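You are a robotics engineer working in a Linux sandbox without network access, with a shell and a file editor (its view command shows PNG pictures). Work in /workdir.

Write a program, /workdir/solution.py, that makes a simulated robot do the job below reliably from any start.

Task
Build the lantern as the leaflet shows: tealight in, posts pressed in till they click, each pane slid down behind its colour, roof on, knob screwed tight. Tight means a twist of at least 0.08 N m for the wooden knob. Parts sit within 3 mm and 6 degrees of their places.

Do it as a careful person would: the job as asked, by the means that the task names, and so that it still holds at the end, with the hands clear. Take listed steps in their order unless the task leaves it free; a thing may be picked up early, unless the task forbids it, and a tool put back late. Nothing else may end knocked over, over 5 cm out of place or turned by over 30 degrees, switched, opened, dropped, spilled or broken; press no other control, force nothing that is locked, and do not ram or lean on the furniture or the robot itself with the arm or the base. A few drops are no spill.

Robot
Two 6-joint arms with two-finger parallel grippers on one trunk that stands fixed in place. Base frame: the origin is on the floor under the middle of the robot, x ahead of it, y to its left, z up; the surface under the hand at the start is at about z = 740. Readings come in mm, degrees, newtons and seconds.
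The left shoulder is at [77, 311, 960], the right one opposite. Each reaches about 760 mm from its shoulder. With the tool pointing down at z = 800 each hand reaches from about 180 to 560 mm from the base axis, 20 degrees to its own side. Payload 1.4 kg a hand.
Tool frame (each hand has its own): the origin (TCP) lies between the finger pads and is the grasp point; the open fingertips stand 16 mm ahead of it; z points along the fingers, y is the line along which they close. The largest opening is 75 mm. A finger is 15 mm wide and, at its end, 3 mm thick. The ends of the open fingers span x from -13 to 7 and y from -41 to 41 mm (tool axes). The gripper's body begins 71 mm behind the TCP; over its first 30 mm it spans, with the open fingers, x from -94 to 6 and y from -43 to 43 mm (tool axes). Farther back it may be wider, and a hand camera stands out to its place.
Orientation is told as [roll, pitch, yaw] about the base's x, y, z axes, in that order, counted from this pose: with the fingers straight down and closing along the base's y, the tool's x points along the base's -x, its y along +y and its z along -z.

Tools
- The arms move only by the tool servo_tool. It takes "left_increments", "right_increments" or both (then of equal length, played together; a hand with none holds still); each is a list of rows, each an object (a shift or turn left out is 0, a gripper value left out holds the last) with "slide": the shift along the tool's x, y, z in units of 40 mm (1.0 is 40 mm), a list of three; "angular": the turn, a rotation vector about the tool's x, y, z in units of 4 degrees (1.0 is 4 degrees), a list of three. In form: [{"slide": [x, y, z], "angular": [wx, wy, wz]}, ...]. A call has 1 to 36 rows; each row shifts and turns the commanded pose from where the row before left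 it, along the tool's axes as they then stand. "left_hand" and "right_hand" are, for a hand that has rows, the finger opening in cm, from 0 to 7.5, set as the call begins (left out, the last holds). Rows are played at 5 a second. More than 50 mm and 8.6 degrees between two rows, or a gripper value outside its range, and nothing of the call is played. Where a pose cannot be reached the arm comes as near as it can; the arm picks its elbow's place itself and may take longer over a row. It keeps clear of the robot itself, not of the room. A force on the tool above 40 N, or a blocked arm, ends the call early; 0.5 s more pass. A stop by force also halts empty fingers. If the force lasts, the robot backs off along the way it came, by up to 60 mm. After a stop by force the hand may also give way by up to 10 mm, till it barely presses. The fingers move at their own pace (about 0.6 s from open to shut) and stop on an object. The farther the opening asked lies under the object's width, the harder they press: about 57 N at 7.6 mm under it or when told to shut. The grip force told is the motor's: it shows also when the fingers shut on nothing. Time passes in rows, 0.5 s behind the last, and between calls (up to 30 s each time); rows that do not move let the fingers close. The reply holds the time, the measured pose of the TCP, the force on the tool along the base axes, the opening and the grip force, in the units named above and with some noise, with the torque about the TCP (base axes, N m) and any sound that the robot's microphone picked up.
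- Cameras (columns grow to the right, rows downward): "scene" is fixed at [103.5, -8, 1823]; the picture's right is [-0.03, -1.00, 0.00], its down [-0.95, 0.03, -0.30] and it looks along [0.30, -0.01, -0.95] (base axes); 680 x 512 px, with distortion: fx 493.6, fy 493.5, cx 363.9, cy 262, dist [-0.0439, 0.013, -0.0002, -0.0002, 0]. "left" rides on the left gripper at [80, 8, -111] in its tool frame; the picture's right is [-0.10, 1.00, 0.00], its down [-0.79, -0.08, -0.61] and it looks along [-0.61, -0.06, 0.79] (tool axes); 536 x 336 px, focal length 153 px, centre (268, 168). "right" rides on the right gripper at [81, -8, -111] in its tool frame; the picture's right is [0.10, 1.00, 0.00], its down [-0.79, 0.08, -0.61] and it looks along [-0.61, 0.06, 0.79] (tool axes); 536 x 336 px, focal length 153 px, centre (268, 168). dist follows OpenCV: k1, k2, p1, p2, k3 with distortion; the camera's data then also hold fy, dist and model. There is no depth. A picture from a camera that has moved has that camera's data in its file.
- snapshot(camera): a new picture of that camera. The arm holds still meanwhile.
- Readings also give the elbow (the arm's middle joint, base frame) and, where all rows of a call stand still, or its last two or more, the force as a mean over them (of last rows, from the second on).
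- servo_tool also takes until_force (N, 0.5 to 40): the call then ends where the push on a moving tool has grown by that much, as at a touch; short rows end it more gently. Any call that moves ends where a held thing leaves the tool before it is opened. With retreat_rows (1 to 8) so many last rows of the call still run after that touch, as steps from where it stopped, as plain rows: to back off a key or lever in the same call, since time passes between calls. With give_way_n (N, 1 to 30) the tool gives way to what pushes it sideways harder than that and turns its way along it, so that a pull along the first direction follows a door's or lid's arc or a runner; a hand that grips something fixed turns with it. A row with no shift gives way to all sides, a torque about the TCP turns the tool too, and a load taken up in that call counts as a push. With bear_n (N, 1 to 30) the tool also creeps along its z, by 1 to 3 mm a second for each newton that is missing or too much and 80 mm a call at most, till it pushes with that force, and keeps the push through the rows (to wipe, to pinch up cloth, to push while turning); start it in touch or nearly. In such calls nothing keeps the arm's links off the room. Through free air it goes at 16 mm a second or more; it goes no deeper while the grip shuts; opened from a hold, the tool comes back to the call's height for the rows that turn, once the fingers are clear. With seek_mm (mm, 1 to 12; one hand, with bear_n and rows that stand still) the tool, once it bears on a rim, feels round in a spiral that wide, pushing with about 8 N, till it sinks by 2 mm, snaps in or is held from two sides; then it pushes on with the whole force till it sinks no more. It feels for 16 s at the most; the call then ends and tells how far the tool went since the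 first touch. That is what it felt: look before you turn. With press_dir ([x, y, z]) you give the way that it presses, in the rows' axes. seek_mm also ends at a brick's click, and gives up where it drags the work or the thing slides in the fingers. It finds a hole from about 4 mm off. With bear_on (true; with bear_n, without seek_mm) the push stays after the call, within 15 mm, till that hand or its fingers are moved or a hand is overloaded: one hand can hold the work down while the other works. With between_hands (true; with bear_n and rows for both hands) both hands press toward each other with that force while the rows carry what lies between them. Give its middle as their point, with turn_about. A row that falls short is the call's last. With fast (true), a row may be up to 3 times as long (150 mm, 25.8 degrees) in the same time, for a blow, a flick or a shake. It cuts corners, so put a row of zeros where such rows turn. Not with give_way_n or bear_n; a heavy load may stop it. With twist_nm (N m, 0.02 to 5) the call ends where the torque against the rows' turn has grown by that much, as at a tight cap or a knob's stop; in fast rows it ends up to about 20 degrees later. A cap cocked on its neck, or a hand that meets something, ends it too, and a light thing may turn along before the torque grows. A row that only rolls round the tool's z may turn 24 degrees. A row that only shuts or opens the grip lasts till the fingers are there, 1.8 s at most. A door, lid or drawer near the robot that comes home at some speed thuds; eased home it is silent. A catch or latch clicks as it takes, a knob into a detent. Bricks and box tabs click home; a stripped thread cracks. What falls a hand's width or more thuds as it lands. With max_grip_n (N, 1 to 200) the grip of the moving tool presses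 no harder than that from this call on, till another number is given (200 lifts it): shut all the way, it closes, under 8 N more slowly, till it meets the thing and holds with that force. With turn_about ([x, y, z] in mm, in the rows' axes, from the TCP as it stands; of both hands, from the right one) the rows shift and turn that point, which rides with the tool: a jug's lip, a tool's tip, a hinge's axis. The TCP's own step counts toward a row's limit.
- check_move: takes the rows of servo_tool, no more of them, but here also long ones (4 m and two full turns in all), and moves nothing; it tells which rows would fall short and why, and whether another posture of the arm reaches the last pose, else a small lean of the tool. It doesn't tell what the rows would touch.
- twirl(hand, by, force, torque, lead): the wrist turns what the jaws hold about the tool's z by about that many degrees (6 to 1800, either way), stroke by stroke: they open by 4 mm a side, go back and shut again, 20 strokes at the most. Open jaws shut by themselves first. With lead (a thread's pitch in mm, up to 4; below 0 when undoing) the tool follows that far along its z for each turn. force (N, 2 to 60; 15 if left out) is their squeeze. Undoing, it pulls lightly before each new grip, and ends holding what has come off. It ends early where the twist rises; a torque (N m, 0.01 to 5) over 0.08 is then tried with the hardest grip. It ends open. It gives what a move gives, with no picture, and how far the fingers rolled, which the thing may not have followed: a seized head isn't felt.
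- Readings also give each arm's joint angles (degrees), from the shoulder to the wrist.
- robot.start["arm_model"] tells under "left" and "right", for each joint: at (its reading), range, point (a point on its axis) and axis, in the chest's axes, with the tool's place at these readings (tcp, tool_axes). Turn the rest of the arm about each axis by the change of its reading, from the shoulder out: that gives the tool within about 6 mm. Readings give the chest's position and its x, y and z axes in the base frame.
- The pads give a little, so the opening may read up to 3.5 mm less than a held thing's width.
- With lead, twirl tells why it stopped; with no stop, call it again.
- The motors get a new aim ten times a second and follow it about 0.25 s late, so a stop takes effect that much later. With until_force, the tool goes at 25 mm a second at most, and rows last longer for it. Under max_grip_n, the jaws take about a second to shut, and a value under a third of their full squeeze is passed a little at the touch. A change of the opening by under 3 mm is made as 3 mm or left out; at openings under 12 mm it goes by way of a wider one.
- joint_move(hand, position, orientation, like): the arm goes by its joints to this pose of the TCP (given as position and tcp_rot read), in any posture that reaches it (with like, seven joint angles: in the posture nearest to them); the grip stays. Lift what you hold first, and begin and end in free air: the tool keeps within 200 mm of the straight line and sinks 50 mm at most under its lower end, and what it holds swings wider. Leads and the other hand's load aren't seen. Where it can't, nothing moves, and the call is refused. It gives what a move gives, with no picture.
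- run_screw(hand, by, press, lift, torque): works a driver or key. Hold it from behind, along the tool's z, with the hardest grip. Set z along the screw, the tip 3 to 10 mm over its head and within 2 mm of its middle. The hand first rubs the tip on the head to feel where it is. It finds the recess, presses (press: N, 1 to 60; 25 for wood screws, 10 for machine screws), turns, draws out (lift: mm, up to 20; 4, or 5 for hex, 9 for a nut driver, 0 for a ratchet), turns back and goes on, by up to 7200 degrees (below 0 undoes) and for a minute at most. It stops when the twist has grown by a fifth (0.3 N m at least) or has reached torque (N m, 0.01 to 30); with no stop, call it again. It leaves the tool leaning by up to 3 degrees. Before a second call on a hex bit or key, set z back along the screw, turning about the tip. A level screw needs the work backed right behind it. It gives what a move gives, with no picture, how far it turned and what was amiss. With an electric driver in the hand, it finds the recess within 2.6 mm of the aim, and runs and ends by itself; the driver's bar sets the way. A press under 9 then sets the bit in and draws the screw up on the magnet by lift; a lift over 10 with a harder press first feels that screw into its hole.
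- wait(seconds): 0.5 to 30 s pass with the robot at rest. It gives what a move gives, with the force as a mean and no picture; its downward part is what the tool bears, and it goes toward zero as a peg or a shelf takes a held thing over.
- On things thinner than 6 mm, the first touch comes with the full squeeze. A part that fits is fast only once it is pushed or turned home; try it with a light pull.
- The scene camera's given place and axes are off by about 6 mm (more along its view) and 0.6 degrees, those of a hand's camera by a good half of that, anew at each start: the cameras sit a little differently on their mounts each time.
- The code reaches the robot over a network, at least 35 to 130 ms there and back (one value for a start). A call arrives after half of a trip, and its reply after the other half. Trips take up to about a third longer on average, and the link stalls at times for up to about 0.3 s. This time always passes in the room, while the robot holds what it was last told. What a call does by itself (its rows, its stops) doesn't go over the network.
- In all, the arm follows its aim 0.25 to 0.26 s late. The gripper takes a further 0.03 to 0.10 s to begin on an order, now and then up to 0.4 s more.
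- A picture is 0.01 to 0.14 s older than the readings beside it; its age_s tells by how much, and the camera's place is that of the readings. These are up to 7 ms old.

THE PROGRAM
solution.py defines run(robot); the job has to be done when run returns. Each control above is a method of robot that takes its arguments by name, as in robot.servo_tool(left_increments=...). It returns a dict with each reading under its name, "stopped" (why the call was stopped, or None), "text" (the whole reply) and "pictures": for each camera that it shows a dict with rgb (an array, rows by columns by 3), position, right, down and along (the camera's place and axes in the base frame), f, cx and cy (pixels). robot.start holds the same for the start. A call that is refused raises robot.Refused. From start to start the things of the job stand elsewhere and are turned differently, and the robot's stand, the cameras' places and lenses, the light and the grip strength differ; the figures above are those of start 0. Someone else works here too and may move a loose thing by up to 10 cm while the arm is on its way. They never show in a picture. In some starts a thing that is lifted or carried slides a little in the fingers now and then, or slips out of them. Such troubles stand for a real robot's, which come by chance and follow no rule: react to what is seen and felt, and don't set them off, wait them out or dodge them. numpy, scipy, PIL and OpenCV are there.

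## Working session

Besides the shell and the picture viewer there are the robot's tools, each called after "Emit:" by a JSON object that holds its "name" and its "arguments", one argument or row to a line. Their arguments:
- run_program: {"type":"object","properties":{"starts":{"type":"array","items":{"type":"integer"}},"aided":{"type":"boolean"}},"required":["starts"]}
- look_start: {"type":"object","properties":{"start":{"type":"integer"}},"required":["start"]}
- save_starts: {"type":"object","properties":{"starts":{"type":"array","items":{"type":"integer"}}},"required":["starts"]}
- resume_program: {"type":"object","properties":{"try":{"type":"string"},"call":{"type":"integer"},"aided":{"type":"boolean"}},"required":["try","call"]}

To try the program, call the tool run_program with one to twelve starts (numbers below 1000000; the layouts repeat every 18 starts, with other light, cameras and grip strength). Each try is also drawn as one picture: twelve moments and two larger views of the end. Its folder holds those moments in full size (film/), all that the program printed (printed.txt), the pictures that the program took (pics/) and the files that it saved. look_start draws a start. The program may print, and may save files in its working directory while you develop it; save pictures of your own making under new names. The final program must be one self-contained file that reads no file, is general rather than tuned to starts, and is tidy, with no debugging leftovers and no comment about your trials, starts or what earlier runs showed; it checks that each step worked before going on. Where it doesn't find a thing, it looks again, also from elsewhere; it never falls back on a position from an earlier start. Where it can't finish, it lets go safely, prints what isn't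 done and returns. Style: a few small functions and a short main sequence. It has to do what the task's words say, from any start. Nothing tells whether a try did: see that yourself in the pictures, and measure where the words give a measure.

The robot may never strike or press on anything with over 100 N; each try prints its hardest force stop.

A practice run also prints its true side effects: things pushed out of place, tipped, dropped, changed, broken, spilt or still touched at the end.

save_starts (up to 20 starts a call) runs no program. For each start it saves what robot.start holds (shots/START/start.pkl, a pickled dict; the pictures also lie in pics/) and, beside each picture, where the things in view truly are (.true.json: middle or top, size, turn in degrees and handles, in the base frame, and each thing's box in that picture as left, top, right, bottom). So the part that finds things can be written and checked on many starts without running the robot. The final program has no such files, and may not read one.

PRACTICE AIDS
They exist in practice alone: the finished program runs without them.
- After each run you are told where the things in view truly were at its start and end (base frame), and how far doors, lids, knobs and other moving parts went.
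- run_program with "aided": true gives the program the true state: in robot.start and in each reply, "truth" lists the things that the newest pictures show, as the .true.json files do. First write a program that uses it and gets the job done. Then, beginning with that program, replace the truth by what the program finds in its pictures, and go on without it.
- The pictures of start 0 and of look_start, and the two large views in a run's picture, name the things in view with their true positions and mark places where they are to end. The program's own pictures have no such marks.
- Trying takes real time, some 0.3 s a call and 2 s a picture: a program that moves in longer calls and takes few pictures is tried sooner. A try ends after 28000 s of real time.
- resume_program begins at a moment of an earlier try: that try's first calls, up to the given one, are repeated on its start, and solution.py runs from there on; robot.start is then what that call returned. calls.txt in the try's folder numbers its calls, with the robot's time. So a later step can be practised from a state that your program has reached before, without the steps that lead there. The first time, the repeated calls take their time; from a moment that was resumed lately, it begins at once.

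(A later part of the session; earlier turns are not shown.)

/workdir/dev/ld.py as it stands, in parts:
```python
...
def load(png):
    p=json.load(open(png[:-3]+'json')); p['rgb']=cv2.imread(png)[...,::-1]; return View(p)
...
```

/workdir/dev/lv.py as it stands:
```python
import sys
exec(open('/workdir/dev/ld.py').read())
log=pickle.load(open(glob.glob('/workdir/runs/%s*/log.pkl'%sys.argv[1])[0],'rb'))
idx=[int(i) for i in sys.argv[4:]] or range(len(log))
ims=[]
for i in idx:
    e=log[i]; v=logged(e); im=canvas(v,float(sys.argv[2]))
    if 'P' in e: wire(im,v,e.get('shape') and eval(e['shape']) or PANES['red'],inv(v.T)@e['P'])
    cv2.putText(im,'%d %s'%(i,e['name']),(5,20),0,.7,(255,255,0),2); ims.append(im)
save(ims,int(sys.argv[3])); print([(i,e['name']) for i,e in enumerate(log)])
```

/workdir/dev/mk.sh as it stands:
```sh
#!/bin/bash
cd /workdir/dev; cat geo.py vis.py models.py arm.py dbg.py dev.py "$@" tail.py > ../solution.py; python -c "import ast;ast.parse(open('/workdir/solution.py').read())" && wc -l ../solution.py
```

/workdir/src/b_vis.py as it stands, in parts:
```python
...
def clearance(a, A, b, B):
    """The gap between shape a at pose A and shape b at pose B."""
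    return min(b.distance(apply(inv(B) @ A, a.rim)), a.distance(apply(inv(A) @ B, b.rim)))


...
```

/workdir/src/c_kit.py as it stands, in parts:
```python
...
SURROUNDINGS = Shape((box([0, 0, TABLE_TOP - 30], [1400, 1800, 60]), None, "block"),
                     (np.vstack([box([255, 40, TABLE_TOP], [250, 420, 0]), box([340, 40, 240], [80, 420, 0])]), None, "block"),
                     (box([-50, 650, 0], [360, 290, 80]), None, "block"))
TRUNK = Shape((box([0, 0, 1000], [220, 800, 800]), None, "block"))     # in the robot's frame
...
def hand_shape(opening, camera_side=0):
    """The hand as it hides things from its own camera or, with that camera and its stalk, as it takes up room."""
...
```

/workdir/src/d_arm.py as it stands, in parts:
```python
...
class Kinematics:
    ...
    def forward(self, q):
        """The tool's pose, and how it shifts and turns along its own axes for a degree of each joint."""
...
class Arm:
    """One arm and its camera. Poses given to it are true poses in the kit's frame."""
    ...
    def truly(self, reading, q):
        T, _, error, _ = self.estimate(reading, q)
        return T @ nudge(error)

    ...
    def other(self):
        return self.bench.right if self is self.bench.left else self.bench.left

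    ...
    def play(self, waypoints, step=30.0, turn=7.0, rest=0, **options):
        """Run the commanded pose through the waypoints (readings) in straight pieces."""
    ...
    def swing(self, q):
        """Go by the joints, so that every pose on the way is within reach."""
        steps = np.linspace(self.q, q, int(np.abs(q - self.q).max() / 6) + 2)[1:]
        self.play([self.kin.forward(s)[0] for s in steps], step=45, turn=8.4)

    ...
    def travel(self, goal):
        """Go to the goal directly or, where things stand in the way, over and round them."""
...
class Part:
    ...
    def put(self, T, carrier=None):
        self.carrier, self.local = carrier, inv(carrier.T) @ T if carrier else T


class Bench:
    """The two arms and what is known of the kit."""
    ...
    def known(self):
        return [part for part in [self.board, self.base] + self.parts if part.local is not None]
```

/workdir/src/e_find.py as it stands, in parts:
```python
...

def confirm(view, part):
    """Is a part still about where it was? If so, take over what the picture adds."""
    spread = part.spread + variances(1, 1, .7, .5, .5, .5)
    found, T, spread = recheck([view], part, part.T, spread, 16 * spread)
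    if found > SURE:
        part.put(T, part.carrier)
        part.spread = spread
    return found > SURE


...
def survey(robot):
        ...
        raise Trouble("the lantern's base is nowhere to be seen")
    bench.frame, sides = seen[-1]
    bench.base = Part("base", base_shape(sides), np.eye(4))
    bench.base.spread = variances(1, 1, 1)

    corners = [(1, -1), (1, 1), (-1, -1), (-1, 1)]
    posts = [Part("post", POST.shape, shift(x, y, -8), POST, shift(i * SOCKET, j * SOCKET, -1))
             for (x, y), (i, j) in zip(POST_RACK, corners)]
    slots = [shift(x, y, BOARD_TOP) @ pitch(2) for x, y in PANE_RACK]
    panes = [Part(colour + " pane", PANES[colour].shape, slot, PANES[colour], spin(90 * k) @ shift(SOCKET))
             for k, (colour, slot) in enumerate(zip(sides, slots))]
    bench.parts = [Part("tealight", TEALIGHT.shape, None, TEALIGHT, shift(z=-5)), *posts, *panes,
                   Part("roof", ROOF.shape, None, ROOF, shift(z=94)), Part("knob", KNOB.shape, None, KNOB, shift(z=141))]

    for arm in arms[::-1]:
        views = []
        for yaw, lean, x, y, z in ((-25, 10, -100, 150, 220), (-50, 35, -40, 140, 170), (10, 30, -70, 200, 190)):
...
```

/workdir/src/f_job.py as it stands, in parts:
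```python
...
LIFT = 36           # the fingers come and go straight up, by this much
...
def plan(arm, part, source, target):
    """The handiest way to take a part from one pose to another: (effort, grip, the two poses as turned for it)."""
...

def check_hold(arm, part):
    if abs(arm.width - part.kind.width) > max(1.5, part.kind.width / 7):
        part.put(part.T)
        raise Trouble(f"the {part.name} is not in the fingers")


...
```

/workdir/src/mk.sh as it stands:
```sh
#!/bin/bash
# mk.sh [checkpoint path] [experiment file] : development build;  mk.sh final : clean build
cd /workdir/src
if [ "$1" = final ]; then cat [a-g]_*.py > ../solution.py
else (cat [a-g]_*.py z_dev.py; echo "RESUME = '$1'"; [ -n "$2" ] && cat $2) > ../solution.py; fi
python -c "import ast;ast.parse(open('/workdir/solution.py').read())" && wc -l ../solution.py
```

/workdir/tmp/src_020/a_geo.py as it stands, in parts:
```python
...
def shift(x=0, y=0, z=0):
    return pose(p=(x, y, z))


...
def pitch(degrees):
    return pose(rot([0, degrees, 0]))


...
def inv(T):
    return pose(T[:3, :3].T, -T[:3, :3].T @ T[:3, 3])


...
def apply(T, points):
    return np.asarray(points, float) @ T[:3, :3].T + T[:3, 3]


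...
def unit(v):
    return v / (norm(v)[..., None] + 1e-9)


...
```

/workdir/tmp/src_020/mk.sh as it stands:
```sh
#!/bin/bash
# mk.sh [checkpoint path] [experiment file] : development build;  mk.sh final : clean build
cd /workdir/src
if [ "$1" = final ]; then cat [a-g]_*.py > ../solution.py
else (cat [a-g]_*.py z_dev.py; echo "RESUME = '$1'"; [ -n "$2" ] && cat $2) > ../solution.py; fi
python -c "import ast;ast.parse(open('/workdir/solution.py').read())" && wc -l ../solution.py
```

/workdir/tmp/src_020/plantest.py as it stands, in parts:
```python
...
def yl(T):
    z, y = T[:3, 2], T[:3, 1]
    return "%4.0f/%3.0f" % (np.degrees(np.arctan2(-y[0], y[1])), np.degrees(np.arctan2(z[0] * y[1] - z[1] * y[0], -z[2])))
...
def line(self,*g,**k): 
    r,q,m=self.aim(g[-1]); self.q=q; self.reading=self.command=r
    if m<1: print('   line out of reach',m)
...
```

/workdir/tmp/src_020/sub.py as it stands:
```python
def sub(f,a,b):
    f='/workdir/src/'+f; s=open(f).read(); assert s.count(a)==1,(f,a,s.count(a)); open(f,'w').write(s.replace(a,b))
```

View /workdir/tmp/a.png

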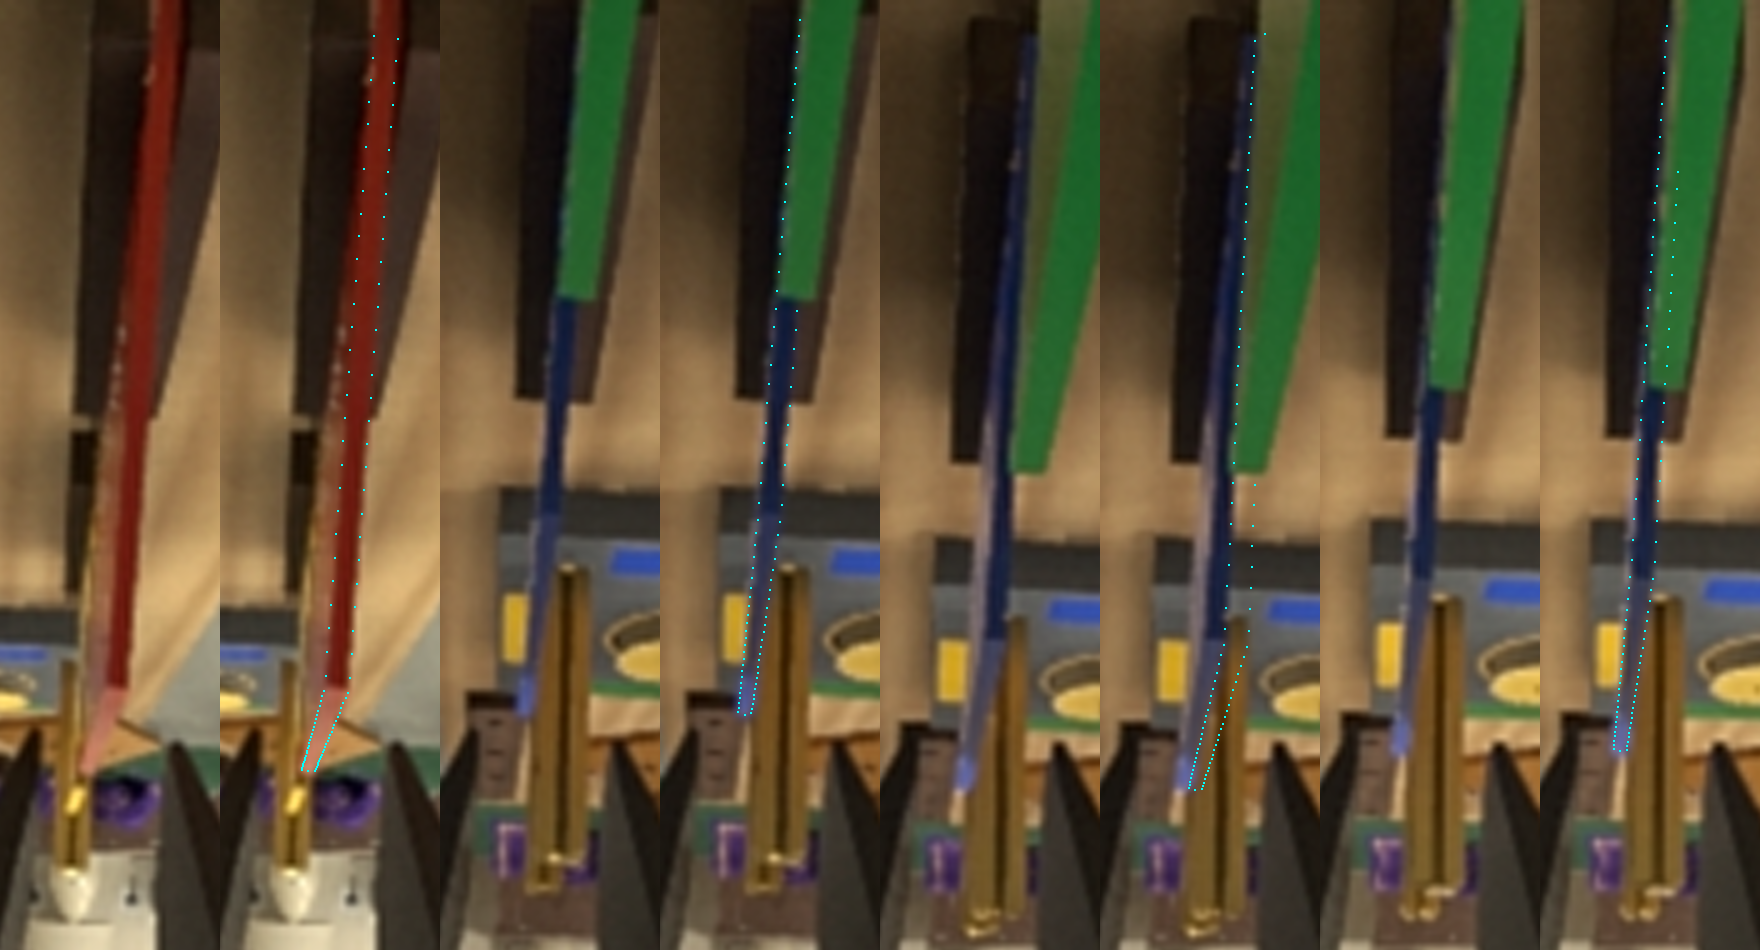

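```bash
cd /workdir/src; python - <<'E'
exec(open('/workdir/src/sub.py').read())
sub('e_find.py','''def confirm(view, part):
    """Is a part still about where it was? If so, take over what the picture adds."""
''','''def edge_on(view, part):
    """A pane that is seen from its edge tells next to nothing of where it is."""
    return abs(unit(apply(inv(part.T), view.T[:3, 3]) - part.shape.middle)[0]) < 2 * part.shape.glare


def confirm(view, part):
    """May a part still be about where it was? If so, take over what the picture adds."""
    if edge_on(view, part):
        return True
''')
sub('e_find.py','pitch(2) for','pitch(2.7) for')
sub('f_job.py','''    check_hold(arm, part)
    T = arm.T''','''    check_hold(arm, part)
    if all(edge_on(view, part) for view in views):
        return
    T = arm.T''')
E
./mk.sh /workdir/runs/023_start2/cp_242.pkl
```

```text
1247 ../solution.py
```

Emit:
{"name": "resume_program", "arguments": {
  "try": "023_start2",
  "call": 242,
  "aided": true
}}

```text
start 2: the program ran to its end; ended at 953 s after 326 calls; force stops 1, the hardest at 41 N; side effects: none; picture: runs/024_start2/film.png
truly, at the start (base frame, mm): beeswax tealight middle [510.0, -380.0, 756.0], turned -113.0 degrees; red glass pane middle [442.0, -265.0, 798.0], turned -90.0 degrees; blue glass pane middle [542.0, -150.0, 798.0], turned -90.0 degrees; yellow glass pane middle [442.0, -155.0, 798.0], turned -90.0 degrees; green glass pane middle [542.0, -260.0, 798.0], turned -90.0 degrees; lantern roof middle [434.0, 234.0, 777.0], turned -61.0 degrees; grooved lantern post middle [553.0, 325.0, 807.0], turned -90.0 degrees; grooved lantern post middle [553.0, 265.0, 807.0], turned -90.0 degrees; grooved lantern post middle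 [553.0, 205.0, 807.0], turned -90.0 degrees; grooved lantern post middle [553.0, 145.0, 807.0], turned -90.0 degrees; wooden knob middle [505.0, 380.0, 766.0], turned -90.0 degrees; purple moon cloth middle [418.0, 605.0, 763.0], its own corners [[350.0, 643.0, 740.0], [337.0, 532.0, 741.0], [557.0, 514.0, 740.0], [476.0, 714.0, 740.0]], 38% lying open; slate lantern base middle [485.0, 10.0, 759.0], turned -90.0 degrees; lantern board middle [485.0, 10.0, 752.0], turned -90.0 degrees
truly, at the end (base frame, mm): beeswax tealight middle [492.0, -2.0, 771.0], turned -62.0 degrees; red glass pane middle [450.0, -12.0, 818.0], turned -77.0 degrees; blue glass pane middle [503.0, -45.0, 818.0], turned -167.0 degrees; yellow glass pane middle [536.0, 8.0, 818.0], turned -77.0 degrees; green glass pane middle [720.0, -177.0, 744.0], turned 173.0 degrees; lantern roof middle [435.0, 234.0, 777.0], turned -61.0 degrees; grooved lantern post middle [441.0, 31.0, 814.0], turned -78.0 degrees; grooved lantern post middle [460.0, -55.0, 814.0], turned -77.0 degrees; grooved lantern post middle [526.0, 50.0, 814.0], turned -77.0 degrees; grooved lantern post middle [546.0, -36.0, 814.0], turned -77.0 degrees; wooden knob middle [506.0, 380.0, 766.0], turned -90.0 degrees; slate lantern base middle [493.0, -2.0, 759.0], turned -77.0 degrees; lantern board middle [486.0, 10.0, 752.0], turned -90.0 degrees; lantern leaflet middle [724.0, 57.0, 873.0], turned -92.0 degrees
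an 10 lag [3.7 0.5 2.5]
[566 950s]     look r 87 0.48 jump [-0.1  0.4  0.3 -0.  -0.1 -0. ] base [ 1.  -0.6  1.7]
[566 950s]    spot green pane 87 False None [ 0.  12.7 12.7  4.1  4.1  6.   6. ]
the green pane is nowhere to be seen; trying again
Traceback (most recent call last):
  File "solution.py", line 1240, in run
    _run(robot)
    ~~~~^^^^^^^
  File "solution.py", line 1126, in run
    insist(arm, parts.pop(0))
    ~~~~~~^^^^^^^^^^^^^^^^^^^
  File "solution.py", line 1158, in g
    r = f(*a, **k)
  File "solution.py", line 1112, in insist
    raise Trouble(f"the {part.name} could not be fitted")
<run_path>.Trouble: the green pane could not be fitted

[568 953s] END cpu 55 wall 1254
```

```bash
cd /workdir/runs; grep -v -E "swing |look " 024_start2/printed.txt | cut -c1-190 | head -260
```

```text
[242 0s] ===== blue pane 8
[242 0s]   plan blue pane 2.4 yaw 90 lean 42 -> yaw 0 lean 42 cpu 0
[252 266s]     settled [ 0.4  0.7 -0.8] [-0.1  0.1 -0. ] lag [-0.2 -0.2  0.2]
[253 268s]     fingers r 0 -> 2.1 57.1
[260 277s]      watch blue pane [4, 5] 0.64 (0.64 0.64) moved [-0.7  0.2  0.  -0.1 -0.   0.2] | est [ -0.1 -45.9 170.4] true [  1. -46. 170.] tilt 0
[263 279s]      watch blue pane [6, 7] 0.62 (0.62 0.61) moved [ 0.2  0.2  0.1 -0.1  0.1  0.3] | est [ -1.6 -45.1 155.5] true [ -1. -46. 155.] tilt 1
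[266 282s]     settled [1.1 0.1 0.6] [-0.1 -0.1  0.1] lag [-0.6 -1.4 -1. ]
[267 282s]       sink [ -0.    0.2 103.8] [-0. -0.  0.] lag [-0.9 -1.1 -0.4] limit 5.3 F [1.1 1.6 1.2]
[268 284s]       sink [-1.  -1.  99.4] [-0.1  0.2 -0.1] lag [-1.7 -2.  -1.3] limit 5.3 F [-1.8 -0.6 -0.8]
[269 284s]       sink [-0.3  0.2 97. ] [-0.   0.1  0. ] lag [-1.7 -1.6 -0.2] limit 5.3 F [1.  0.9 1.1]
[270 285s]       sink [ 0.4  0.5 93.6] [-0. -0.  0.] lag [-1.3 -1.  -0.1] limit 5.3 F [ 0.8 -0.2  1.3]
[271 286s]       sink [-0.2  0.5 90.1] [ 0.1 -0.   0.1] lag [-1.7 -0.8 -0.1] limit 5.3 F [1.8 1.  1. ]
[272 288s]       sink [ 1.1  0.1 66. ] [-0.1 -0.2 -0.1] lag [-0.9 -0.4  0.7] limit 5.3 F [ 0.3 -0.1  1.8]
[273 290s]       sink [ 0.6 -0.6 41.4] [-0.1 -0.3 -0.2] lag [-1.2 -0.9  1.1] limit 5.3 F [-0.3  1.5  1.2]
[274 291s]       sink [ 0.1 -0.1 14.2] [-0.3  0.  -0.1] lag [-1.2 -0.2 -1.1] limit 5.3 F [-5.2 -3.3  0. ]
[275 293s]       sink [ 1.3 -0.9  5.5] [ 0.2 -0.2  0. ] lag [-0.2 -1.6  0.5] limit 5.3 F [-5.3 -4.2  0.1]
[276 294s]       sink [ 0.6 -0.1  2.8] [0.  0.  0.1] lag [ 0.1 -1.3  1.3] limit 5.3 F [-0.5 -0.2  1.4]
[277 295s]       sink [ 0.2  0.7 -0.7] [0.  0.  0.2] lag [ 0.2 -0.6  1.3] limit 5.3 F [1.7 1.2 2.7]
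[278 296s]       sink [ 0.4  1.  -1.7] [ 0.1 -0.2  0.3] lag [0.3 0.1 3.8] limit 5.3 F [ 0.8 -0.3  9. ]
[279 297s]       sink [ 1.1  0.5 -2.1] [ 0.  -0.5  0. ] lag [0.6 0.3 7. ] limit 5.3 F [-0.6  0.6 10.3]
[281 300s]     fingers r 24 -> 24.1 0.1
[284 301s]      at_home blue pane [8, 9] 0.46 (0.46 0.46) moved [ 0.   1.2 -0.  -1.8 -0.1 -0.2] | est [  0.2 -42.9  49. ] true [  1. -44.  49.] tilt 0
[284 301s] ===== yellow pane 5
[284 301s]   plan yellow pane 2.2 yaw 90 lean 57 -> yaw 90 lean 57 cpu 3
[296 315s]     settled [ 0.1 -0.7 -1. ] [-0.2 -0.1 -0. ] lag [-0.1 -0.8  0.1]
[297 317s]     fingers r 0 -> 2.1 57.3
[303 322s]      watch yellow pane [14, 15] 0.63 (0.63 0.63) moved [-0.4  0.4  0.   0.1 -0.4  0.2] | est [ 42.4   1.1 172.6] true [ 44.   0. 172.] tilt 0
[306 323s]      watch yellow pane [16, 17] 0.70 (0.70 0.68) moved [ 1.9  0.5 -1.3 -0.2  0.2  0.1] | est [ 42.8  -2.  158. ] true [ 44.  -2. 157.] tilt 1
[309 326s]     settled [ 0.7 -0.5 -1.4] [-0.1  0.2 -0.2] lag [ 1.5 -1.5 -4. ]
[310 327s]       sink [ -0.5   1.1 101.7] [ 0.1  0.1 -0.2] lag [ 0.8 -0.4 -3.3] limit 6.3 F [10.   2.9  1.2]
[311 328s]       sink [-0.8  0.7 98.4] [ 0.2  0.1 -0.3] lag [ 0.3 -0.3 -3.1] limit 6.3 F [ 4.6  1.2 -0.3]
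[312 329s]       sink [-0.6  0.2 97.9] [-0.   0.1 -0. ] lag [-0.  -0.1 -0.2] limit 6.3 F [-10.2  -2.9  -2.6]
[313 330s]       sink [-0.8 -0.1 95.7] [-0.   0.1 -0. ] lag [-0.5 -0.3  1.1] limit 6.3 F [3.5 1.1 0.8]
[314 331s]       sink [-0.8 -1.  90. ] [-0.1  0.1 -0. ] lag [-1.  -1.1 -1.2] limit 6.3 F [3.9 0.6 2.1]
[315 332s]       sink [ 0.5 -0.5 66.7] [-0.1  0.1 -0. ] lag [-0.4 -0.9  0.4] limit 6.3 F [ 1.6 -1.   2.1]
[316 334s]       sink [ 0.4 -0.6 41.5] [ 0.  -0.1  0. ] lag [-0.8 -1.2  0.2] limit 6.3 F [0.3 0.5 1.5]
[317 335s]       sink [ 0.9  0.  16.4] [ 0.1 -0.2 -0.1] lag [-0.5 -0.9  0.2] limit 6.3 F [-0.5 -0.9  1.8]
[318 337s]       sink [ 0.1 -0.8  4.8] [ 0.  -0.1 -0.1] lag [-0.9 -1.6  1. ] limit 6.3 F [-0.7  0.6  1.2]
[319 338s]       sink [ 0.5 -0.7  1.3] [ 0.  -0.1  0. ] lag [-0.6 -2.1  1. ] limit 6.3 F [-1.1 -0.1  2.1]
[320 339s]       sink [ 0.4  1.1 -0.6] [ 0.2 -0.2  0.2] lag [-0.7 -1.   2.7] limit 6.3 F [ 0.2 -1.3  3.1]
[321 340s]       sink [ 0.2  1.1 -1.5] [ 0.1 -0.1  0. ] lag [-0.7 -0.4  5.3] limit 6.3 F [-5.4 -3.4  4.4]
[322 341s]       sink [-0.1  1.7 -1.8] [ 0.7 -0.   0.2] lag [-0.9  0.1  8.5] limit 6.3 F [ 2.8 -1.6  8. ]
[324 344s]     fingers r 24 -> 24.1 0.0
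[327 345s]      at_home yellow pane [18, 19] 0.64 (0.64 0.68) moved [ 0.6 -0.   0.9  0.4 -0.5 -0.1] | est [45.   0.1 49.9] true [45.  0. 49.] tilt 0
[328 347s] ===== green pane 6
[328 347s]   plan green pane 3.0 yaw 90 lean 50 -> yaw 0 lean 50 cpu 5
[338 356s]     settled [-0.3  0.   0.1] [0.  0.1 0.1] lag [-0.6 -0.1  0.4]
[339 358s]     fingers r 0 -> 2.1 56.9
[349 371s]     settled [  4.6 -10.8   2.9] [-1.4 -0.9 -2.2] lag [-285.9 -190.     1.1]
[355 412s]       sink [ 123.3 -298.6  227. ] [ 1.4 -0.1 -0.9] lag [ 115.2 -303.5  121.6] limit 63.0 F [-7.2 -0.9 -4.1]
[360 420s]     settled [ 4.9 -9.7  4.2] [-1.2 -1.1 -2.1] lag [-293.8 -192.7   -1.8]
[366 461s]       sink [ 128.6 -302.5  228.5] [ 2.6 -0.2  0.3] lag [ 120.6 -310.   118.8] limit 64.0 F [-8.3  0.3 -5.1]
[371 469s]     settled [ 4.9 -9.5  3.4] [-0.9 -1.2 -2.3] lag [-294.7 -202.5   -4.7]
[377 512s]       sink [ 133.  -304.3  230.6] [ 2.8 -0.2  0.2] lag [ 126.2 -312.2  119.1] limit 59.4 F [-9.6 -0.3 -6.6]
[382 520s]     settled [  3.4 -11.6   2.4] [-0.9 -0.9 -2.3] lag [-297.4 -205.3   -9.1]
[388 563s]       sink [ 134.1 -313.5  231.7] [2.6 0.1 0.3] lag [ 129.4 -319.2  116.9] limit 64.2 F [-9.4  0.3 -5.7]
[393 570s]     settled [  4.3 -12.3   1.8] [-1.1 -0.8 -2. ] lag [-294.4 -231.8  -13.8]
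[399 614s]       sink [ 138.2 -316.6  236.2] [ 3.3 -0.3 -0.2] lag [ 131.8 -322.7  117.2] limit 65.5 F [-7.8 -0.3 -5.5]
[404 622s]     settled [  5.5 -11.1   3.7] [-1.1 -0.8 -2.2] lag [-287.5 -230.1   -5.9]
[410 666s]       sink [ 138.  -316.4  234.7] [ 2.8 -0.4 -0.1] lag [ 130.3 -323.   121.9] limit 65.9 F [-8.8  0.  -7. ]
[415 673s]     settled [  6.7 -11.6   4.2] [-0.9 -1.4 -2. ] lag [-295.3 -227.9    0.5]
[421 717s]       sink [ 137.5 -319.   221.8] [ 3.2 -0.4 -0.1] lag [ 128.1 -326.3  114.4] limit 61.9 F [-4.2  0.7 -2.9]
[426 725s]     settled [  4.3 -10.    2.9] [-0.9 -0.9 -2.3] lag [-295.3 -232.1   -6. ]
[432 769s]       sink [ 134.2 -321.2  222.4] [ 2.8 -0.3  0. ] lag [ 127.7 -329.3  109.8] limit 63.6 F [-8.1  0.2 -5.3]
the green pane does not go into its place; trying again
[437 777s]    !!  ['heard: thud']
[437 777s]     fingers r 24 -> 24.1 0.0
[440 782s]    spot green pane 33 False None [0. 0. 0. 0. 0. 0. 0. 0.]
[442 785s]    spot green pane 34 False None [0.  0.  5.8 5.8 4.9 4.9 6.8 6.8]
[444 787s]    spot green pane 35 False None [0.  1.3 4.2 4.2 3.7 3.7 1.2 1.2]
[446 789s]    spot green pane 36 False None [0.  3.3 0.  0.  0.  0.  0.  0. ]
[448 792s]    spot green pane 37 False None [0.  6.3 0.  0.  0.  0.  5.6 5.6]
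[450 794s]    spot green pane 38 False None [0. 0. 0. 0. 0. 0. 0. 0.]
[453 799s]    spot green pane 39 False None [ 0.   0.  12.  12.   7.5  7.5 12.  12. ]
[454 801s]    !! stopped in row 4 (right hand): the force on the tool passed its limit at 41 N (the readings are from after the stop); the commanded pose is now the measured one []
the right arm was stopped: stopped in row 4 (right hand): the force on the tool passed its limit at 41 N (the readings are from after the stop); the commanded pose is now the measured one; t
[458 805s]    spot green pane 40 False None [ 0.  10.5 10.5  4.1  4.1  9.5  9.5]
[460 808s]    spot green pane 41 False None [14.   0.9  0.9  0.   0.   0.   0. ]
[462 810s]    spot green pane 42 False None [7.6 0.  0.  0.  0.  0.  0. ]
[464 812s]    spot green pane 43 False None [ 0.  17.6 17.6 12.2 12.2 18.6 18.6]
[466 814s]    spot green pane 44 False None [0. 0. 0. 0. 0. 0. 0.]
[469 819s]    spot green pane 45 False None [0. 0. 0. 0. 0. 0. 0.]
[472 824s]    spot green pane 46 False None [0.  4.7 4.7 5.  5.  9.  9. ]
[474 826s]    spot green pane 47 False None [13.4  0.   0.   0.   0.   0.   0. ]
[476 828s]    spot green pane 48 False None [0. 0. 0. 0. 0. 0. 0.]
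[478 831s]    spot green pane 49 False None [0.  0.  0.  0.  0.  0.5 0.5]
[480 833s]    spot green pane 50 False None [13.9  0.   0.   0.   0.   0.   0. ]
[482 836s]    spot green pane 51 False None [ 0.  12.4 12.4  4.4  4.4  5.1  5.1]
the green pane is nowhere to be seen; trying again
[486 842s]    spot green pane 52 False None [0.  7.9 7.9 1.2 1.2 8.6 8.6]
[488 845s]    spot green pane 53 False None [5.8 3.  3.  3.5 3.5 0.1 0.1]
[490 847s]    spot green pane 54 False None [7.9 0.  0.  0.  0.  0.  0. ]
[492 849s]    spot green pane 55 False None [ 0.  15.1 15.1 13.  13.  10.8 10.8]
[494 852s]    spot green pane 56 False None [0. 0. 0. 0. 0. 0. 0.]
[497 856s]    spot green pane 57 False None [0. 0. 0. 0. 0. 0. 0.]
[500 861s]    spot green pane 58 False None [0.  3.2 3.2 3.7 3.7 5.8 5.8]
[502 863s]    spot green pane 59 False None [11.  0.  0.  0.  0.  0.  0.]
[504 865s]    spot green pane 60 False None [0. 0. 0. 0. 0. 0. 0.]
[506 868s]    spot green pane 61 False None [0.  0.  0.  0.  0.  0.2 0.2]
[508 870s]    spot green pane 62 False None [6.4 0.  0.  0.  0.  0.  0. ]
[510 874s]    spot green pane 63 False None [ 0.  12.2 12.2  6.3  6.3  4.5  4.5]
the green pane is nowhere to be seen; trying again
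[514 879s]    spot green pane 64 False None [0.  9.4 9.4 3.6 3.6 0.2 0.2]
[516 882s]    spot green pane 65 False None [10.4  2.5  2.5  4.5  4.5  4.1  4.1]
[518 884s]    spot green pane 66 False None [7.4 0.  0.  0.  0.  0.  0. ]
[520 886s]    spot green pane 67 False None [ 0.  19.  19.  14.3 14.3 10.5 10.5]
[522 888s]    spot green pane 68 False None [0. 0. 0. 0. 0. 0. 0.]
[525 893s]    spot green pane 69 False None [0. 0. 0. 0. 0. 0. 0.]
[528 898s]    spot green pane 70 False None [0.  3.9 3.9 9.4 9.4 6.9 6.9]
[530 900s]    spot green pane 71 False None [5.9 0.  0.  0.  0.  0.  0. ]
[532 902s]    spot green pane 72 False None [0. 0. 0. 0. 0. 0. 0.]
[534 905s]    spot green pane 73 False None [0.  0.  0.  0.  0.  0.1 0.1]
[536 907s]    spot green pane 74 False None [5.6 0.  0.  0.  0.  0.  0. ]
[538 910s]    spot green pane 75 False None [ 0.  13.5 13.5  4.2  4.2  6.8  6.8]
the green pane is nowhere to be seen; trying again
[542 916s]    spot green pane 76 False None [ 0.  10.8 10.8  2.3  2.3 10.8 10.8]
[544 918s]    spot green pane 77 False None [9.1 3.7 3.7 3.7 3.7 1.  1. ]
[546 920s]    spot green pane 78 False None [9.4 0.  0.  0.  0.  0.  0. ]
[548 923s]    spot green pane 79 False None [ 0.  10.7 10.7 18.  18.  12.5 12.5]
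[550 926s]    spot green pane 80 False None [0. 0. 0. 0. 0. 0. 0.]
[553 931s]    spot green pane 81 False None [0.  0.1 0.1 0.  0.  0.  0. ]
[556 936s]    spot green pane 82 False None [0.  4.3 4.3 2.5 2.5 0.  0. ]
[558 938s]    spot green pane 83 False None [13.3  0.   0.   0.   0.   0.   0. ]
[560 940s]    spot green pane 84 False None [0. 0. 0. 0. 0. 0. 0.]
[562 943s]    spot green pane 85 False None [0. 0. 0. 0. 0. 0. 0.]
[564 946s]    spot green pane 86 False None [6.8 0.  0.  0.  0.  0.  0. ]
[566 950s]    spot green pane 87 False None [ 0.  12.7 12.7  4.1  4.1  6.   6. ]
the green pane is nowhere to be seen; trying again
Traceback (most recent call last):
  File "solution.py", line 1240, in run
    _run(robot)
    ~~~~^^^^^^^
  File "solution.py", line 1126, in run
    insist(arm, parts.pop(0))
    ~~~~~~^^^^^^^^^^^^^^^^^^^
  File "solution.py", line 1158, in g
    r = f(*a, **k)
  File "solution.py", line 1112, in insist
    raise Trouble(f"the {part.name} could not be fitted")
<run_path>.Trouble: the green pane could not be fitted

[568 953s] END cpu 55 wall 1254 
                                                                                                                                                                                              
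```

```bash
cd /workdir/runs; awk '/^\[328 /{f=1} f' 024_start2/printed.txt | cut -c1-190 | head -34; sed -n 338,352p 024_start2/calls.txt; cd ..; python - <<'E'
import pickle, numpy as np
np.set_printoptions(precision=1,suppress=True,linewidth=200)
for c in pickle.load(open('/workdir/runs/024_start2/calls.pkl','rb')):
    if 328<=c['n']<=349: print(c['n'],c['side'],c['by'],c['q'],c['reading'][:3,3],c['command'][:3,3])
s=pickle.load(open('/workdir/shots/2/start.pkl','rb')); print(s['arm_model']['right']['range'])
E
```

```text
[328 347s]     swing l [-67.4 169.6 199.7] yaw -65 lean 56 lag [ 2.6 -0.4 -0.3]
[328 347s] ===== green pane 6
[328 347s]   plan green pane 3.0 yaw 90 lean 50 -> yaw 0 lean 50 cpu 5
[328 347s]     swing shortfall 20.8 2
[328 347s]     swing shortfall 20.4 3
[328 347s]     swing shortfall 9.3 3
[328 347s]     swing shortfall 9.2 4
[328 347s]     swing shortfall 1.5 3
[328 347s]     swing shortfall 8.2 3
[328 347s]     swing shortfall 0.9 4
[328 347s]     swing shortfall 8.3 3
[328 347s]     swing shortfall 13.1 3
[328 347s]     swing shortfall 3.4 4
[329 349s]     swing r [ -6.4   6.8 221.7] yaw 91 lean 58 lag [-1.7 -0.4 -0.7]
[330 351s]     swing r [  59.1 -272.3  107.3] yaw 90 lean 50 lag [ 0.8 -2.3  2.2]
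[331 351s]     look r 20 0.72 jump [-0.5 -0.2  0.8  0.1  0.  -0.2] base [0.3 0.1 0.2]
[333 352s]     look r 21 0.70 jump [ 0.8 -0.   0.4  0.   0.   0. ] base [0.3 0.2 0.2]
[335 353s]     look r 22 0.68 jump [-0.   0.1 -0.6  0.   0.   0. ] base [0.4 0.4 0.2]
[338 356s]     settled [-0.3  0.   0.1] [0.  0.1 0.1] lag [-0.6 -0.1  0.4]
[339 358s]     fingers r 0 -> 2.1 56.9
[341 359s]     look r 23 0.70 jump [ 0.2  0.   0.3 -0.  -0.   0. ] base [0.5 0.7 0.3]
[341 359s]     swing shortfall 27.3 2
[341 359s]     swing shortfall 26.2 3
[341 359s]     swing shortfall 27.3 3
[341 359s]     swing shortfall 26.2 4
[341 359s]     swing shortfall 26.2 3
[341 359s]     swing shortfall 13.4 3
[341 359s]     swing shortfall 11.8 4
[341 359s]     swing shortfall 18.5 3
[341 359s]     swing shortfall 21.5 3
[341 359s]     swing shortfall 8.8 4
[341 359s]     swing shortfall 15.5 3
[341 359s]     swing shortfall 11.0 3
[341 359s]     swing shortfall 11.0 4
338 355.8 s servo_tool
339 357.6 s servo_tool
340 359.1 s servo_tool
341 359.2 s snapshot
342 364.4 s servo_tool
343 365.3 s servo_tool
344 365.5 s snapshot
345 366.8 s servo_tool
346 366.9 s snapshot
347 369.3 s servo_tool
348 370.5 s servo_tool
349 371.3 s servo_tool
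350 379.1 s servo_tool
351 386.8 s servo_tool
352 394.6 s servo_tool
328 left swing [  3.6   1.9 116.9  26.4  43.5 -46.3] [421.1 178.1 967.2] [418.5 178.5 967.5]
329 right swing [ 26.2  32.6  71.4  38.3  40.  -48.9] [ 477.6   24.  1000.5] [ 479.3   24.4 1001.2]
330 right swing [  -7.    57.    49.6   80.9   40.7 -101.8] [ 542.8 -260.3  877.1] [ 542.  -258.   874.9]
332 right line [  -6.9   57.8   51.9   78.1   40.7 -101.7] [ 542.1 -259.9  860.4] [ 541.6 -258.9  856.9]
334 right line [  -6.8   58.9   53.8   75.1   40.7 -101.7] [ 543.  -258.9  842.4] [ 541.5 -258.7  839.8]
336 right settle [  -6.7   58.8   55.3   73.9   40.9 -101.6] [ 541.2 -258.3  837.2] [ 541.6 -258.5  837.1]
337 right settle [  -6.7   58.6   55.3   73.9   40.9 -101.6] [ 541.3 -258.7  838.7] [ 541.8 -258.4  838.6]
338 right settle [  -6.7   58.5   55.3   73.9   40.8 -101.6] [ 541.3 -258.2  839.5] [ 541.9 -258.1  839.1]
339 right fingers [  -6.7   58.2   55.8   73.4   40.8 -101.6] [ 542.1 -258.2  839.8] [ 541.9 -258.1  839.1]
340 right line [  -6.7   57.2   49.8   80.7   40.8 -101.6] [ 541.9 -258.7  874. ] [ 542.4 -258.4  875.8]
342 right swing [ -6.   48.6  16.8  82.2  39.8 -94.6] [ 601.1 -256.8 1112.1] [ 591.6 -252.  1106.9]
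343 right swing [ -4.9  48.2  17.6  80.4  41.3 -91.7] [ 603.8 -250.2 1111.5] [482.6  63.2 989.7]
345 right line [ -4.7  45.1  27.3  76.8  41.5 -91.3] [ 600.3 -248.4 1091.8] [483.4  63.6 976.8]
347 right settle [ 34.   20.   93.   10.9 102.9  -4.3] [ 522.1  -37.5 1000.2] [687.2 193.2 966.1]
348 right settle [ 44.2  30.1  78.5  23.2 119.7  21.5] [498.4  31.3 985.7] [753.  227.9 974.8]
349 right settle [ 46.9  34.   72.3  29.8 123.   30.5] [487.4  51.5 978.7] [773.3 241.5 977.6]
[[-148.0, 173.0], [-88.0, 118.0], [0.0, 0.0], [2.0, 175.0], [-88.0, 88.0], [2.0, 178.0], [-118.0, 118.0]]
```

```bash
cd /workdir; cat > src/offline.py <<'E'
"""Restores a checkpoint offline, with stub motions."""
import sys; _argv=sys.argv; sys.argv=['x']
exec(open('/workdir/src/plantest.py').read())
sys.argv=_argv
def restore(path):
    class U(pickle.Unpickler):
        def persistent_load(self, k): return None if k == "robot" else eval(k, globals())
    b=U(open(path,'rb')).load()[1]; return b
def why(arm,T,opening,load=None,but=None):
    own=[('hand',hand_shape(round(opening),arm.sign),T)]+([('load',load.shape,T@load.local)] if load else [])
    things=[('surr',SURROUNDINGS,np.eye(4)),('trunk',TRUNK,inv(arm.bench.frame))]+[(p.name,p.shape,p.T) for p in arm.bench.known() if p is not load and p is not but]
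    r=[(round(clearance(s,P,s2,P2),1),n,n2) for n,s,P in own for n2,s2,P2 in things]
    r+=[(round(clearance(s,P,hand_shape(round(arm.other.width),-arm.sign),arm.other.T)-25,1),n,'other') for n,s,P in own]
    return min(r)
E
cat > tmp/t.py <<'E'
exec(open('/workdir/src/offline.py').read())
b=restore('/workdir/runs/024_start2/cp_328.pkl'); arm=b.right; part=b.parts[6]
e,grip,src,dst=plan(arm,part,part.T,part.home); part.put(src); arm.line(src@grip); part.put(src,arm); arm.opening=0; arm.width=2; arm.line(shift(z=LIFT)@arm.T)
old=Arm.shortfall
def sf(self,stops):
    r=old(self,stops)
    steps = np.vstack([np.linspace(a, b, int(np.abs(b - a).max() / 3) + 2) for a, b in zip(stops, stops[1:])])
    path = np.array([self.truly(self.kin.forward(q)[0], q) for q in steps])
    w=[why(self,T,2,part) for T in path]; k=min(range(len(w)),key=lambda k:w[k][0])
    print('%.1f'%r,w[k],path[k][:3,3],yl(path[k]),'vias',[(self.truly(self.kin.forward(q)[0], q)[:3,3],q[2].round()) for q in stops[1:-1]])
    return r
Arm.shortfall=sf
arm.travel(shift(z=120)@dst@grip)
E
python tmp/t.py
```

```text
27.1 (np.float64(-7.1), 'load', 'post') [ 24.5 -31.8 167.1]   20/ 32 vias []
26.1 (np.float64(-6.1), 'load', 'post') [ 41.  -25.1 173.2]   23/ 33 vias [(array([ 123.3, -252.7,  127.2]), np.float64(22.0))]
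27.1 (np.float64(-7.1), 'load', 'post') [ 24.5 -31.8 167.1]   20/ 32 vias [(array([ -0. ,  44.1, 209. ]), np.float64(65.0))]
26.1 (np.float64(-6.1), 'load', 'post') [ 41.  -25.1 173.2]   23/ 33 vias [(array([ 123.3, -252.7,  127.2]), np.float64(22.0)), (array([ -0. ,  44.1, 209. ]), np.float64(65.0))]
26.2 (np.float64(-6.2), 'load', 'post') [ 41.6 -26.1 174.3]   23/ 33 vias [(array([ 122.2, -251.3,  135.5]), np.float64(22.0))]
13.2 (np.float64(6.8), 'load', 'post') [ 27.7 -39.3 202.1]   23/ 30 vias [(array([ -0. ,  44.1, 259. ]), np.float64(50.0))]
11.8 (np.float64(8.2), 'load', 'post') [ 50.4 -49.3 199.8]   30/ 28 vias [(array([ 122.2, -251.3,  135.5]), np.float64(22.0)), (array([ -0. ,  44.1, 259. ]), np.float64(50.0))]
19.1 (np.float64(0.9), 'load', 'post') [ 32.5 -40.7 195. ]   25/ 33 vias [(array([  84.6, -260.1,  236.4]), np.float64(40.0))]
21.5 (np.float64(-1.5), 'load', 'post') [-30.1 -28.2 183.8]   21/ 30 vias [(array([-70. ,  44.2, 229. ]), np.float64(75.0))]
8.2 (np.float64(11.8), 'load', 'blue pane') [-16.4 -41.8 210.2]   28/ 29 vias [(array([  84.6, -260.1,  236.4]), np.float64(40.0)), (array([-70. ,  44.2, 229. ]), np.float64(75.0))]
15.6 (np.float64(4.4), 'load', 'post') [ 49.6 -42.1 195.6]   27/ 33 vias [(array([ 124.6, -257.3,  231.7]), np.float64(22.0))]
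10.2 (np.float64(9.8), 'hand', 'other') [-25.   48.6 265.8]   -0/ 50 vias [(array([-50. ,  44.1, 309. ]), np.float64(43.0))]
10.2 (np.float64(9.8), 'hand', 'other') [-25.   48.6 265.8]   -0/ 50 vias [(array([ 124.6, -257.3,  231.7]), np.float64(22.0)), (array([-50. ,  44.1, 309. ]), np.float64(43.0))]
12.1 (np.float64(7.9), 'load', 'post') [ 19.7 -43.6 203.7]   22/ 34 vias [(array([  23.7, -262.6,  274.5]), np.float64(58.0))]
12.2 (np.float64(7.8), 'hand', 'other') [-88.4  49.9 250.1]   -0/ 50 vias [(array([-130. ,   44.2,  269. ]), np.float64(73.0))]
12.2 (np.float64(7.8), 'hand', 'other') [-88.4  49.9 250.1]   -0/ 50 vias [(array([  23.7, -262.6,  274.5]), np.float64(58.0)), (array([-130. ,   44.2,  269. ]), np.float64(73.0))]
1.0 (np.float64(17.1), 'hand', 'other') [ -0.   44.1 209. ]    0/ 50 vias [(array([ 108.1, -263.8,  328.6]), np.float64(22.0))]
23.2 (np.float64(-3.2), 'hand', 'other') [-40.1  64.7 269.3]    0/ 49 vias [(array([-99.1,  60.6, 330. ]), np.float64(22.0))]
23.2 (np.float64(-3.2), 'hand', 'other') [-40.1  64.7 269.3]    0/ 49 vias [(array([ 108.1, -263.8,  328.6]), np.float64(22.0)), (array([-99.1,  60.6, 330. ]), np.float64(22.0))]
```

```bash
cd /workdir/src; cat > ../tmp/x2.py <<'E'
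def _run(robot):
    b = Bench(robot); arm = b.right
    def show(tag):
        print(tag, arm.q, arm.reading[:3, 3], arm.command[:3, 3], arm.reply["stopped"], "\n", [l for l in arm.reply["text"].split("\n") if not l.startswith(("left_", "right_", "chest"))], [k for k in arm.reply if not k.startswith(("left_", "right_", "chest"))])
    arm.swing(np.array([-6.7, 50, 60, 75, 40.8, -101.6])); show("a")
    arm.swing(np.array([-6, 46, 22, 82, 39.8, -94.6])); show("b")
    arm.swing(np.array([30, 34, 72, 30, 100, 0.])); show("c")
    arm.command = arm.reading
    arm.swing(np.array([0, 30, 60, 60, 60, -40.])); show("d")
    arm.play([shift(250, 0, 0) @ arm.command]); show("e")
    arm.play([], rest=3); show("f")
    arm.play([shift(-30, 0, 0) @ arm.command]); show("g")
E
./mk.sh "" /workdir/tmp/x2.py
```

```text
1259 ../solution.py
```

Emit:
{"name": "run_program", "arguments": {
  "starts": [2]
}}

```text
start 2: the program ran to its end; ended at 16 s after 7 calls; force stops 0; side effects: none; picture: runs/025_start2/film.png
truly, at the start (base frame, mm): beeswax tealight middle [510.0, -380.0, 756.0], turned -113.0 degrees; red glass pane middle [442.0, -265.0, 798.0], turned -90.0 degrees; blue glass pane middle [542.0, -150.0, 798.0], turned -90.0 degrees; yellow glass pane middle [442.0, -155.0, 798.0], turned -90.0 degrees; green glass pane middle [542.0, -260.0, 798.0], turned -90.0 degrees; lantern roof middle [434.0, 234.0, 777.0], turned -61.0 degrees; grooved lantern post middle [553.0, 325.0, 807.0], turned -90.0 degrees; grooved lantern post middle [553.0, 265.0, 807.0], turned -90.0 degrees; grooved lantern post middle [553.0, 205.0, 807.0], turned -90.0 degrees; grooved lantern post middle [553.0, 145.0, 807.0], turned -90.0 degrees; wooden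 knob middle [505.0, 380.0, 766.0], turned -90.0 degrees; purple moon cloth middle [418.0, 605.0, 763.0], its own corners [[350.0, 643.0, 740.0], [337.0, 532.0, 741.0], [557.0, 514.0, 740.0], [476.0, 714.0, 740.0]], 38% lying open; slate lantern base middle [485.0, 10.0, 759.0], turned -90.0 degrees; lantern board middle [485.0, 10.0, 752.0], turned -90.0 degrees
truly, at the end (base frame, mm): beeswax tealight middle [510.0, -380.0, 756.0], turned -113.0 degrees; red glass pane middle [442.0, -265.0, 798.0], turned -90.0 degrees; blue glass pane middle [542.0, -150.0, 798.0], turned -90.0 degrees; yellow glass pane middle [442.0, -155.0, 798.0], turned -90.0 degrees; green glass pane middle [542.0, -260.0, 798.0], turned -90.0 degrees; lantern roof middle [434.0, 234.0, 777.0], turned -61.0 degrees; grooved lantern post middle [553.0, 325.0, 807.0], turned -90.0 degrees; grooved lantern post middle [553.0, 265.0, 807.0], turned -90.0 degrees; grooved lantern post middle [553.0, 205.0, 807.0], turned -90.0 degrees; grooved lantern post middle [553.0, 145.0, 807.0], turned -90.0 degrees; wooden knob middle [505.0, 380.0, 766.0], turned -90.0 degrees; purple moon cloth middle [418.0, 605.0, 763.0], its own corners [[350.0, 643.0, 740.0], [337.0, 532.0, 741.0], [557.0, 514.0, 740.0], [476.0, 714.0, 740.0]], 38% lying open; slate lantern base middle [485.0, 10.0, 759.0], turned -90.0 degrees; lantern leaflet middle [724.0, 57.0, 873.0], turned -92.0 degrees; lantern board middle [485.0, 10.0, 752.0], turned -90.0 degrees
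0]"] ['stopped', 'text', 't', 'right hand out of reach, approached as far as the arm can', "right joints allow a turn about the tool's z of", 'pictures']
f [ -0.3  54.4  17.3  77.3  60.  -39.3] [ 599.2 -243.9 1031.4] [ 793.8 -241.3 1030.7] None 
 ['t: 15.2', "right joints allow a turn about the tool's z of: [0.0, -80.0]"] ['stopped', 'text', 't', "right joints allow a turn about the tool's z of", 'pictures']
g [ -0.2  37.2  49.2  63.9  60.1 -39.2] [ 565.8 -242.7 1027.7] [ 763.8 -241.3 1030.7] None 
 ['t: 16.2', "right joints allow a turn about the tool's z of: [160.0, -80.0]"] ['stopped', 'text', 't', "right joints allow a turn about the tool's z of", 'pictures']
[7 16s] END cpu 0 wall 16
```

```bash
cd /workdir/runs; cat 025_start2/printed.txt | cut -c1-600
```

```text
[1 5s]     swing r [ 532.1 -257.   888. ] yaw 91 lean 49 lag [ 1.  -0.1  1. ]
a [  -6.6   50.    59.7   75.    41.1 -101.1] [ 532.1 -257.   888. ] [ 531.1 -256.9  887. ] None 
 ['t: 5.0', "right joints allow a turn about the tool's z of: [60.0, -10.0]"] ['stopped', 'text', 't', "right joints allow a turn about the tool's z of", 'pictures']
[2 7s]     swing r [ 593.3 -254.7 1106.5] yaw 87 lean 48 lag [ 1.1  1.  -0.6]
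b [ -5.8  44.2  25.7  79.4  40.1 -94.2] [ 593.3 -254.7 1106.5] [ 592.2 -255.7 1107.1] None 
 ['t: 7.0', "right joints allow a turn about the tool's z of: [0.0, -20.0]"] ['stopped', 'text', 't', "right joints allow a turn about the tool's z of", 'pictures']
[3 11s]     swing r [551.1 -48.6 965.6] yaw 24 lean 44 lag [-2.3 -0.3 -1.7]
c [30.  33.9 72.4 30.3 99.6 -0.5] [551.1 -48.6 965.6] [553.4 -48.3 967.3] None 
 ['t: 10.9', "right joints allow a turn about the tool's z of: [120.0, -120.0]"] ['stopped', 'text', 't', "right joints allow a turn about the tool's z of", 'pictures']
[4 13s]     swing r [ 543.7 -243.2 1030.6] yaw 47 lean 42 lag [-0.1 -1.9 -0.1]
d [ -0.2  28.7  62.4  57.9  60.4 -38.9] [ 543.7 -243.2 1030.6] [ 543.8 -241.3 1030.7] None 
 ['t: 12.8', "right joints allow a turn about the tool's z of: [160.0, -80.0]"] ['stopped', 'text', 't', "right joints allow a turn about the tool's z of", 'pictures']
e [ -0.3  54.   17.4  76.5  60.  -39.3] [ 601.4 -244.  1035.2] [ 793.8 -241.3 1030.7] None 
 ['t: 14.0', "right hand out of reach, approached as far as the arm can: row 3 (row 3: the arm can't take that pose from this posture; short by 29.0 mm and 0.0 degrees)", "right joints allow a turn about the tool's z of: [0.0, -80.0]"] ['stopped', 'text', 't', 'right hand out of reach, approached as far as the arm can', "right joints allow a turn about the tool's z of", 'pictures']
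f [ -0.3  54.4  17.3  77.3  60.  -39.3] [ 599.2 -243.9 1031.4] [ 793.8 -241.3 1030.7] None 
 ['t: 15.2', "right joints allow a turn about the tool's z of: [0.0, -80.0]"] ['stopped', 'text', 't', "right joints allow a turn about the tool's z of", 'pictures']
g [ -0.2  37.2  49.2  63.9  60.1 -39.2] [ 565.8 -242.7 1027.7] [ 763.8 -241.3 1030.7] None 
 ['t: 16.2', "right joints allow a turn about the tool's z of: [160.0, -80.0]"] ['stopped', 'text', 't', "right joints allow a turn about the tool's z of", 'pictures']
[7 16s] END cpu 0 wall 16 
                                                                                                                                                                                                                                                                                                                                                                                                                                                                                                                                                                                                                        
```

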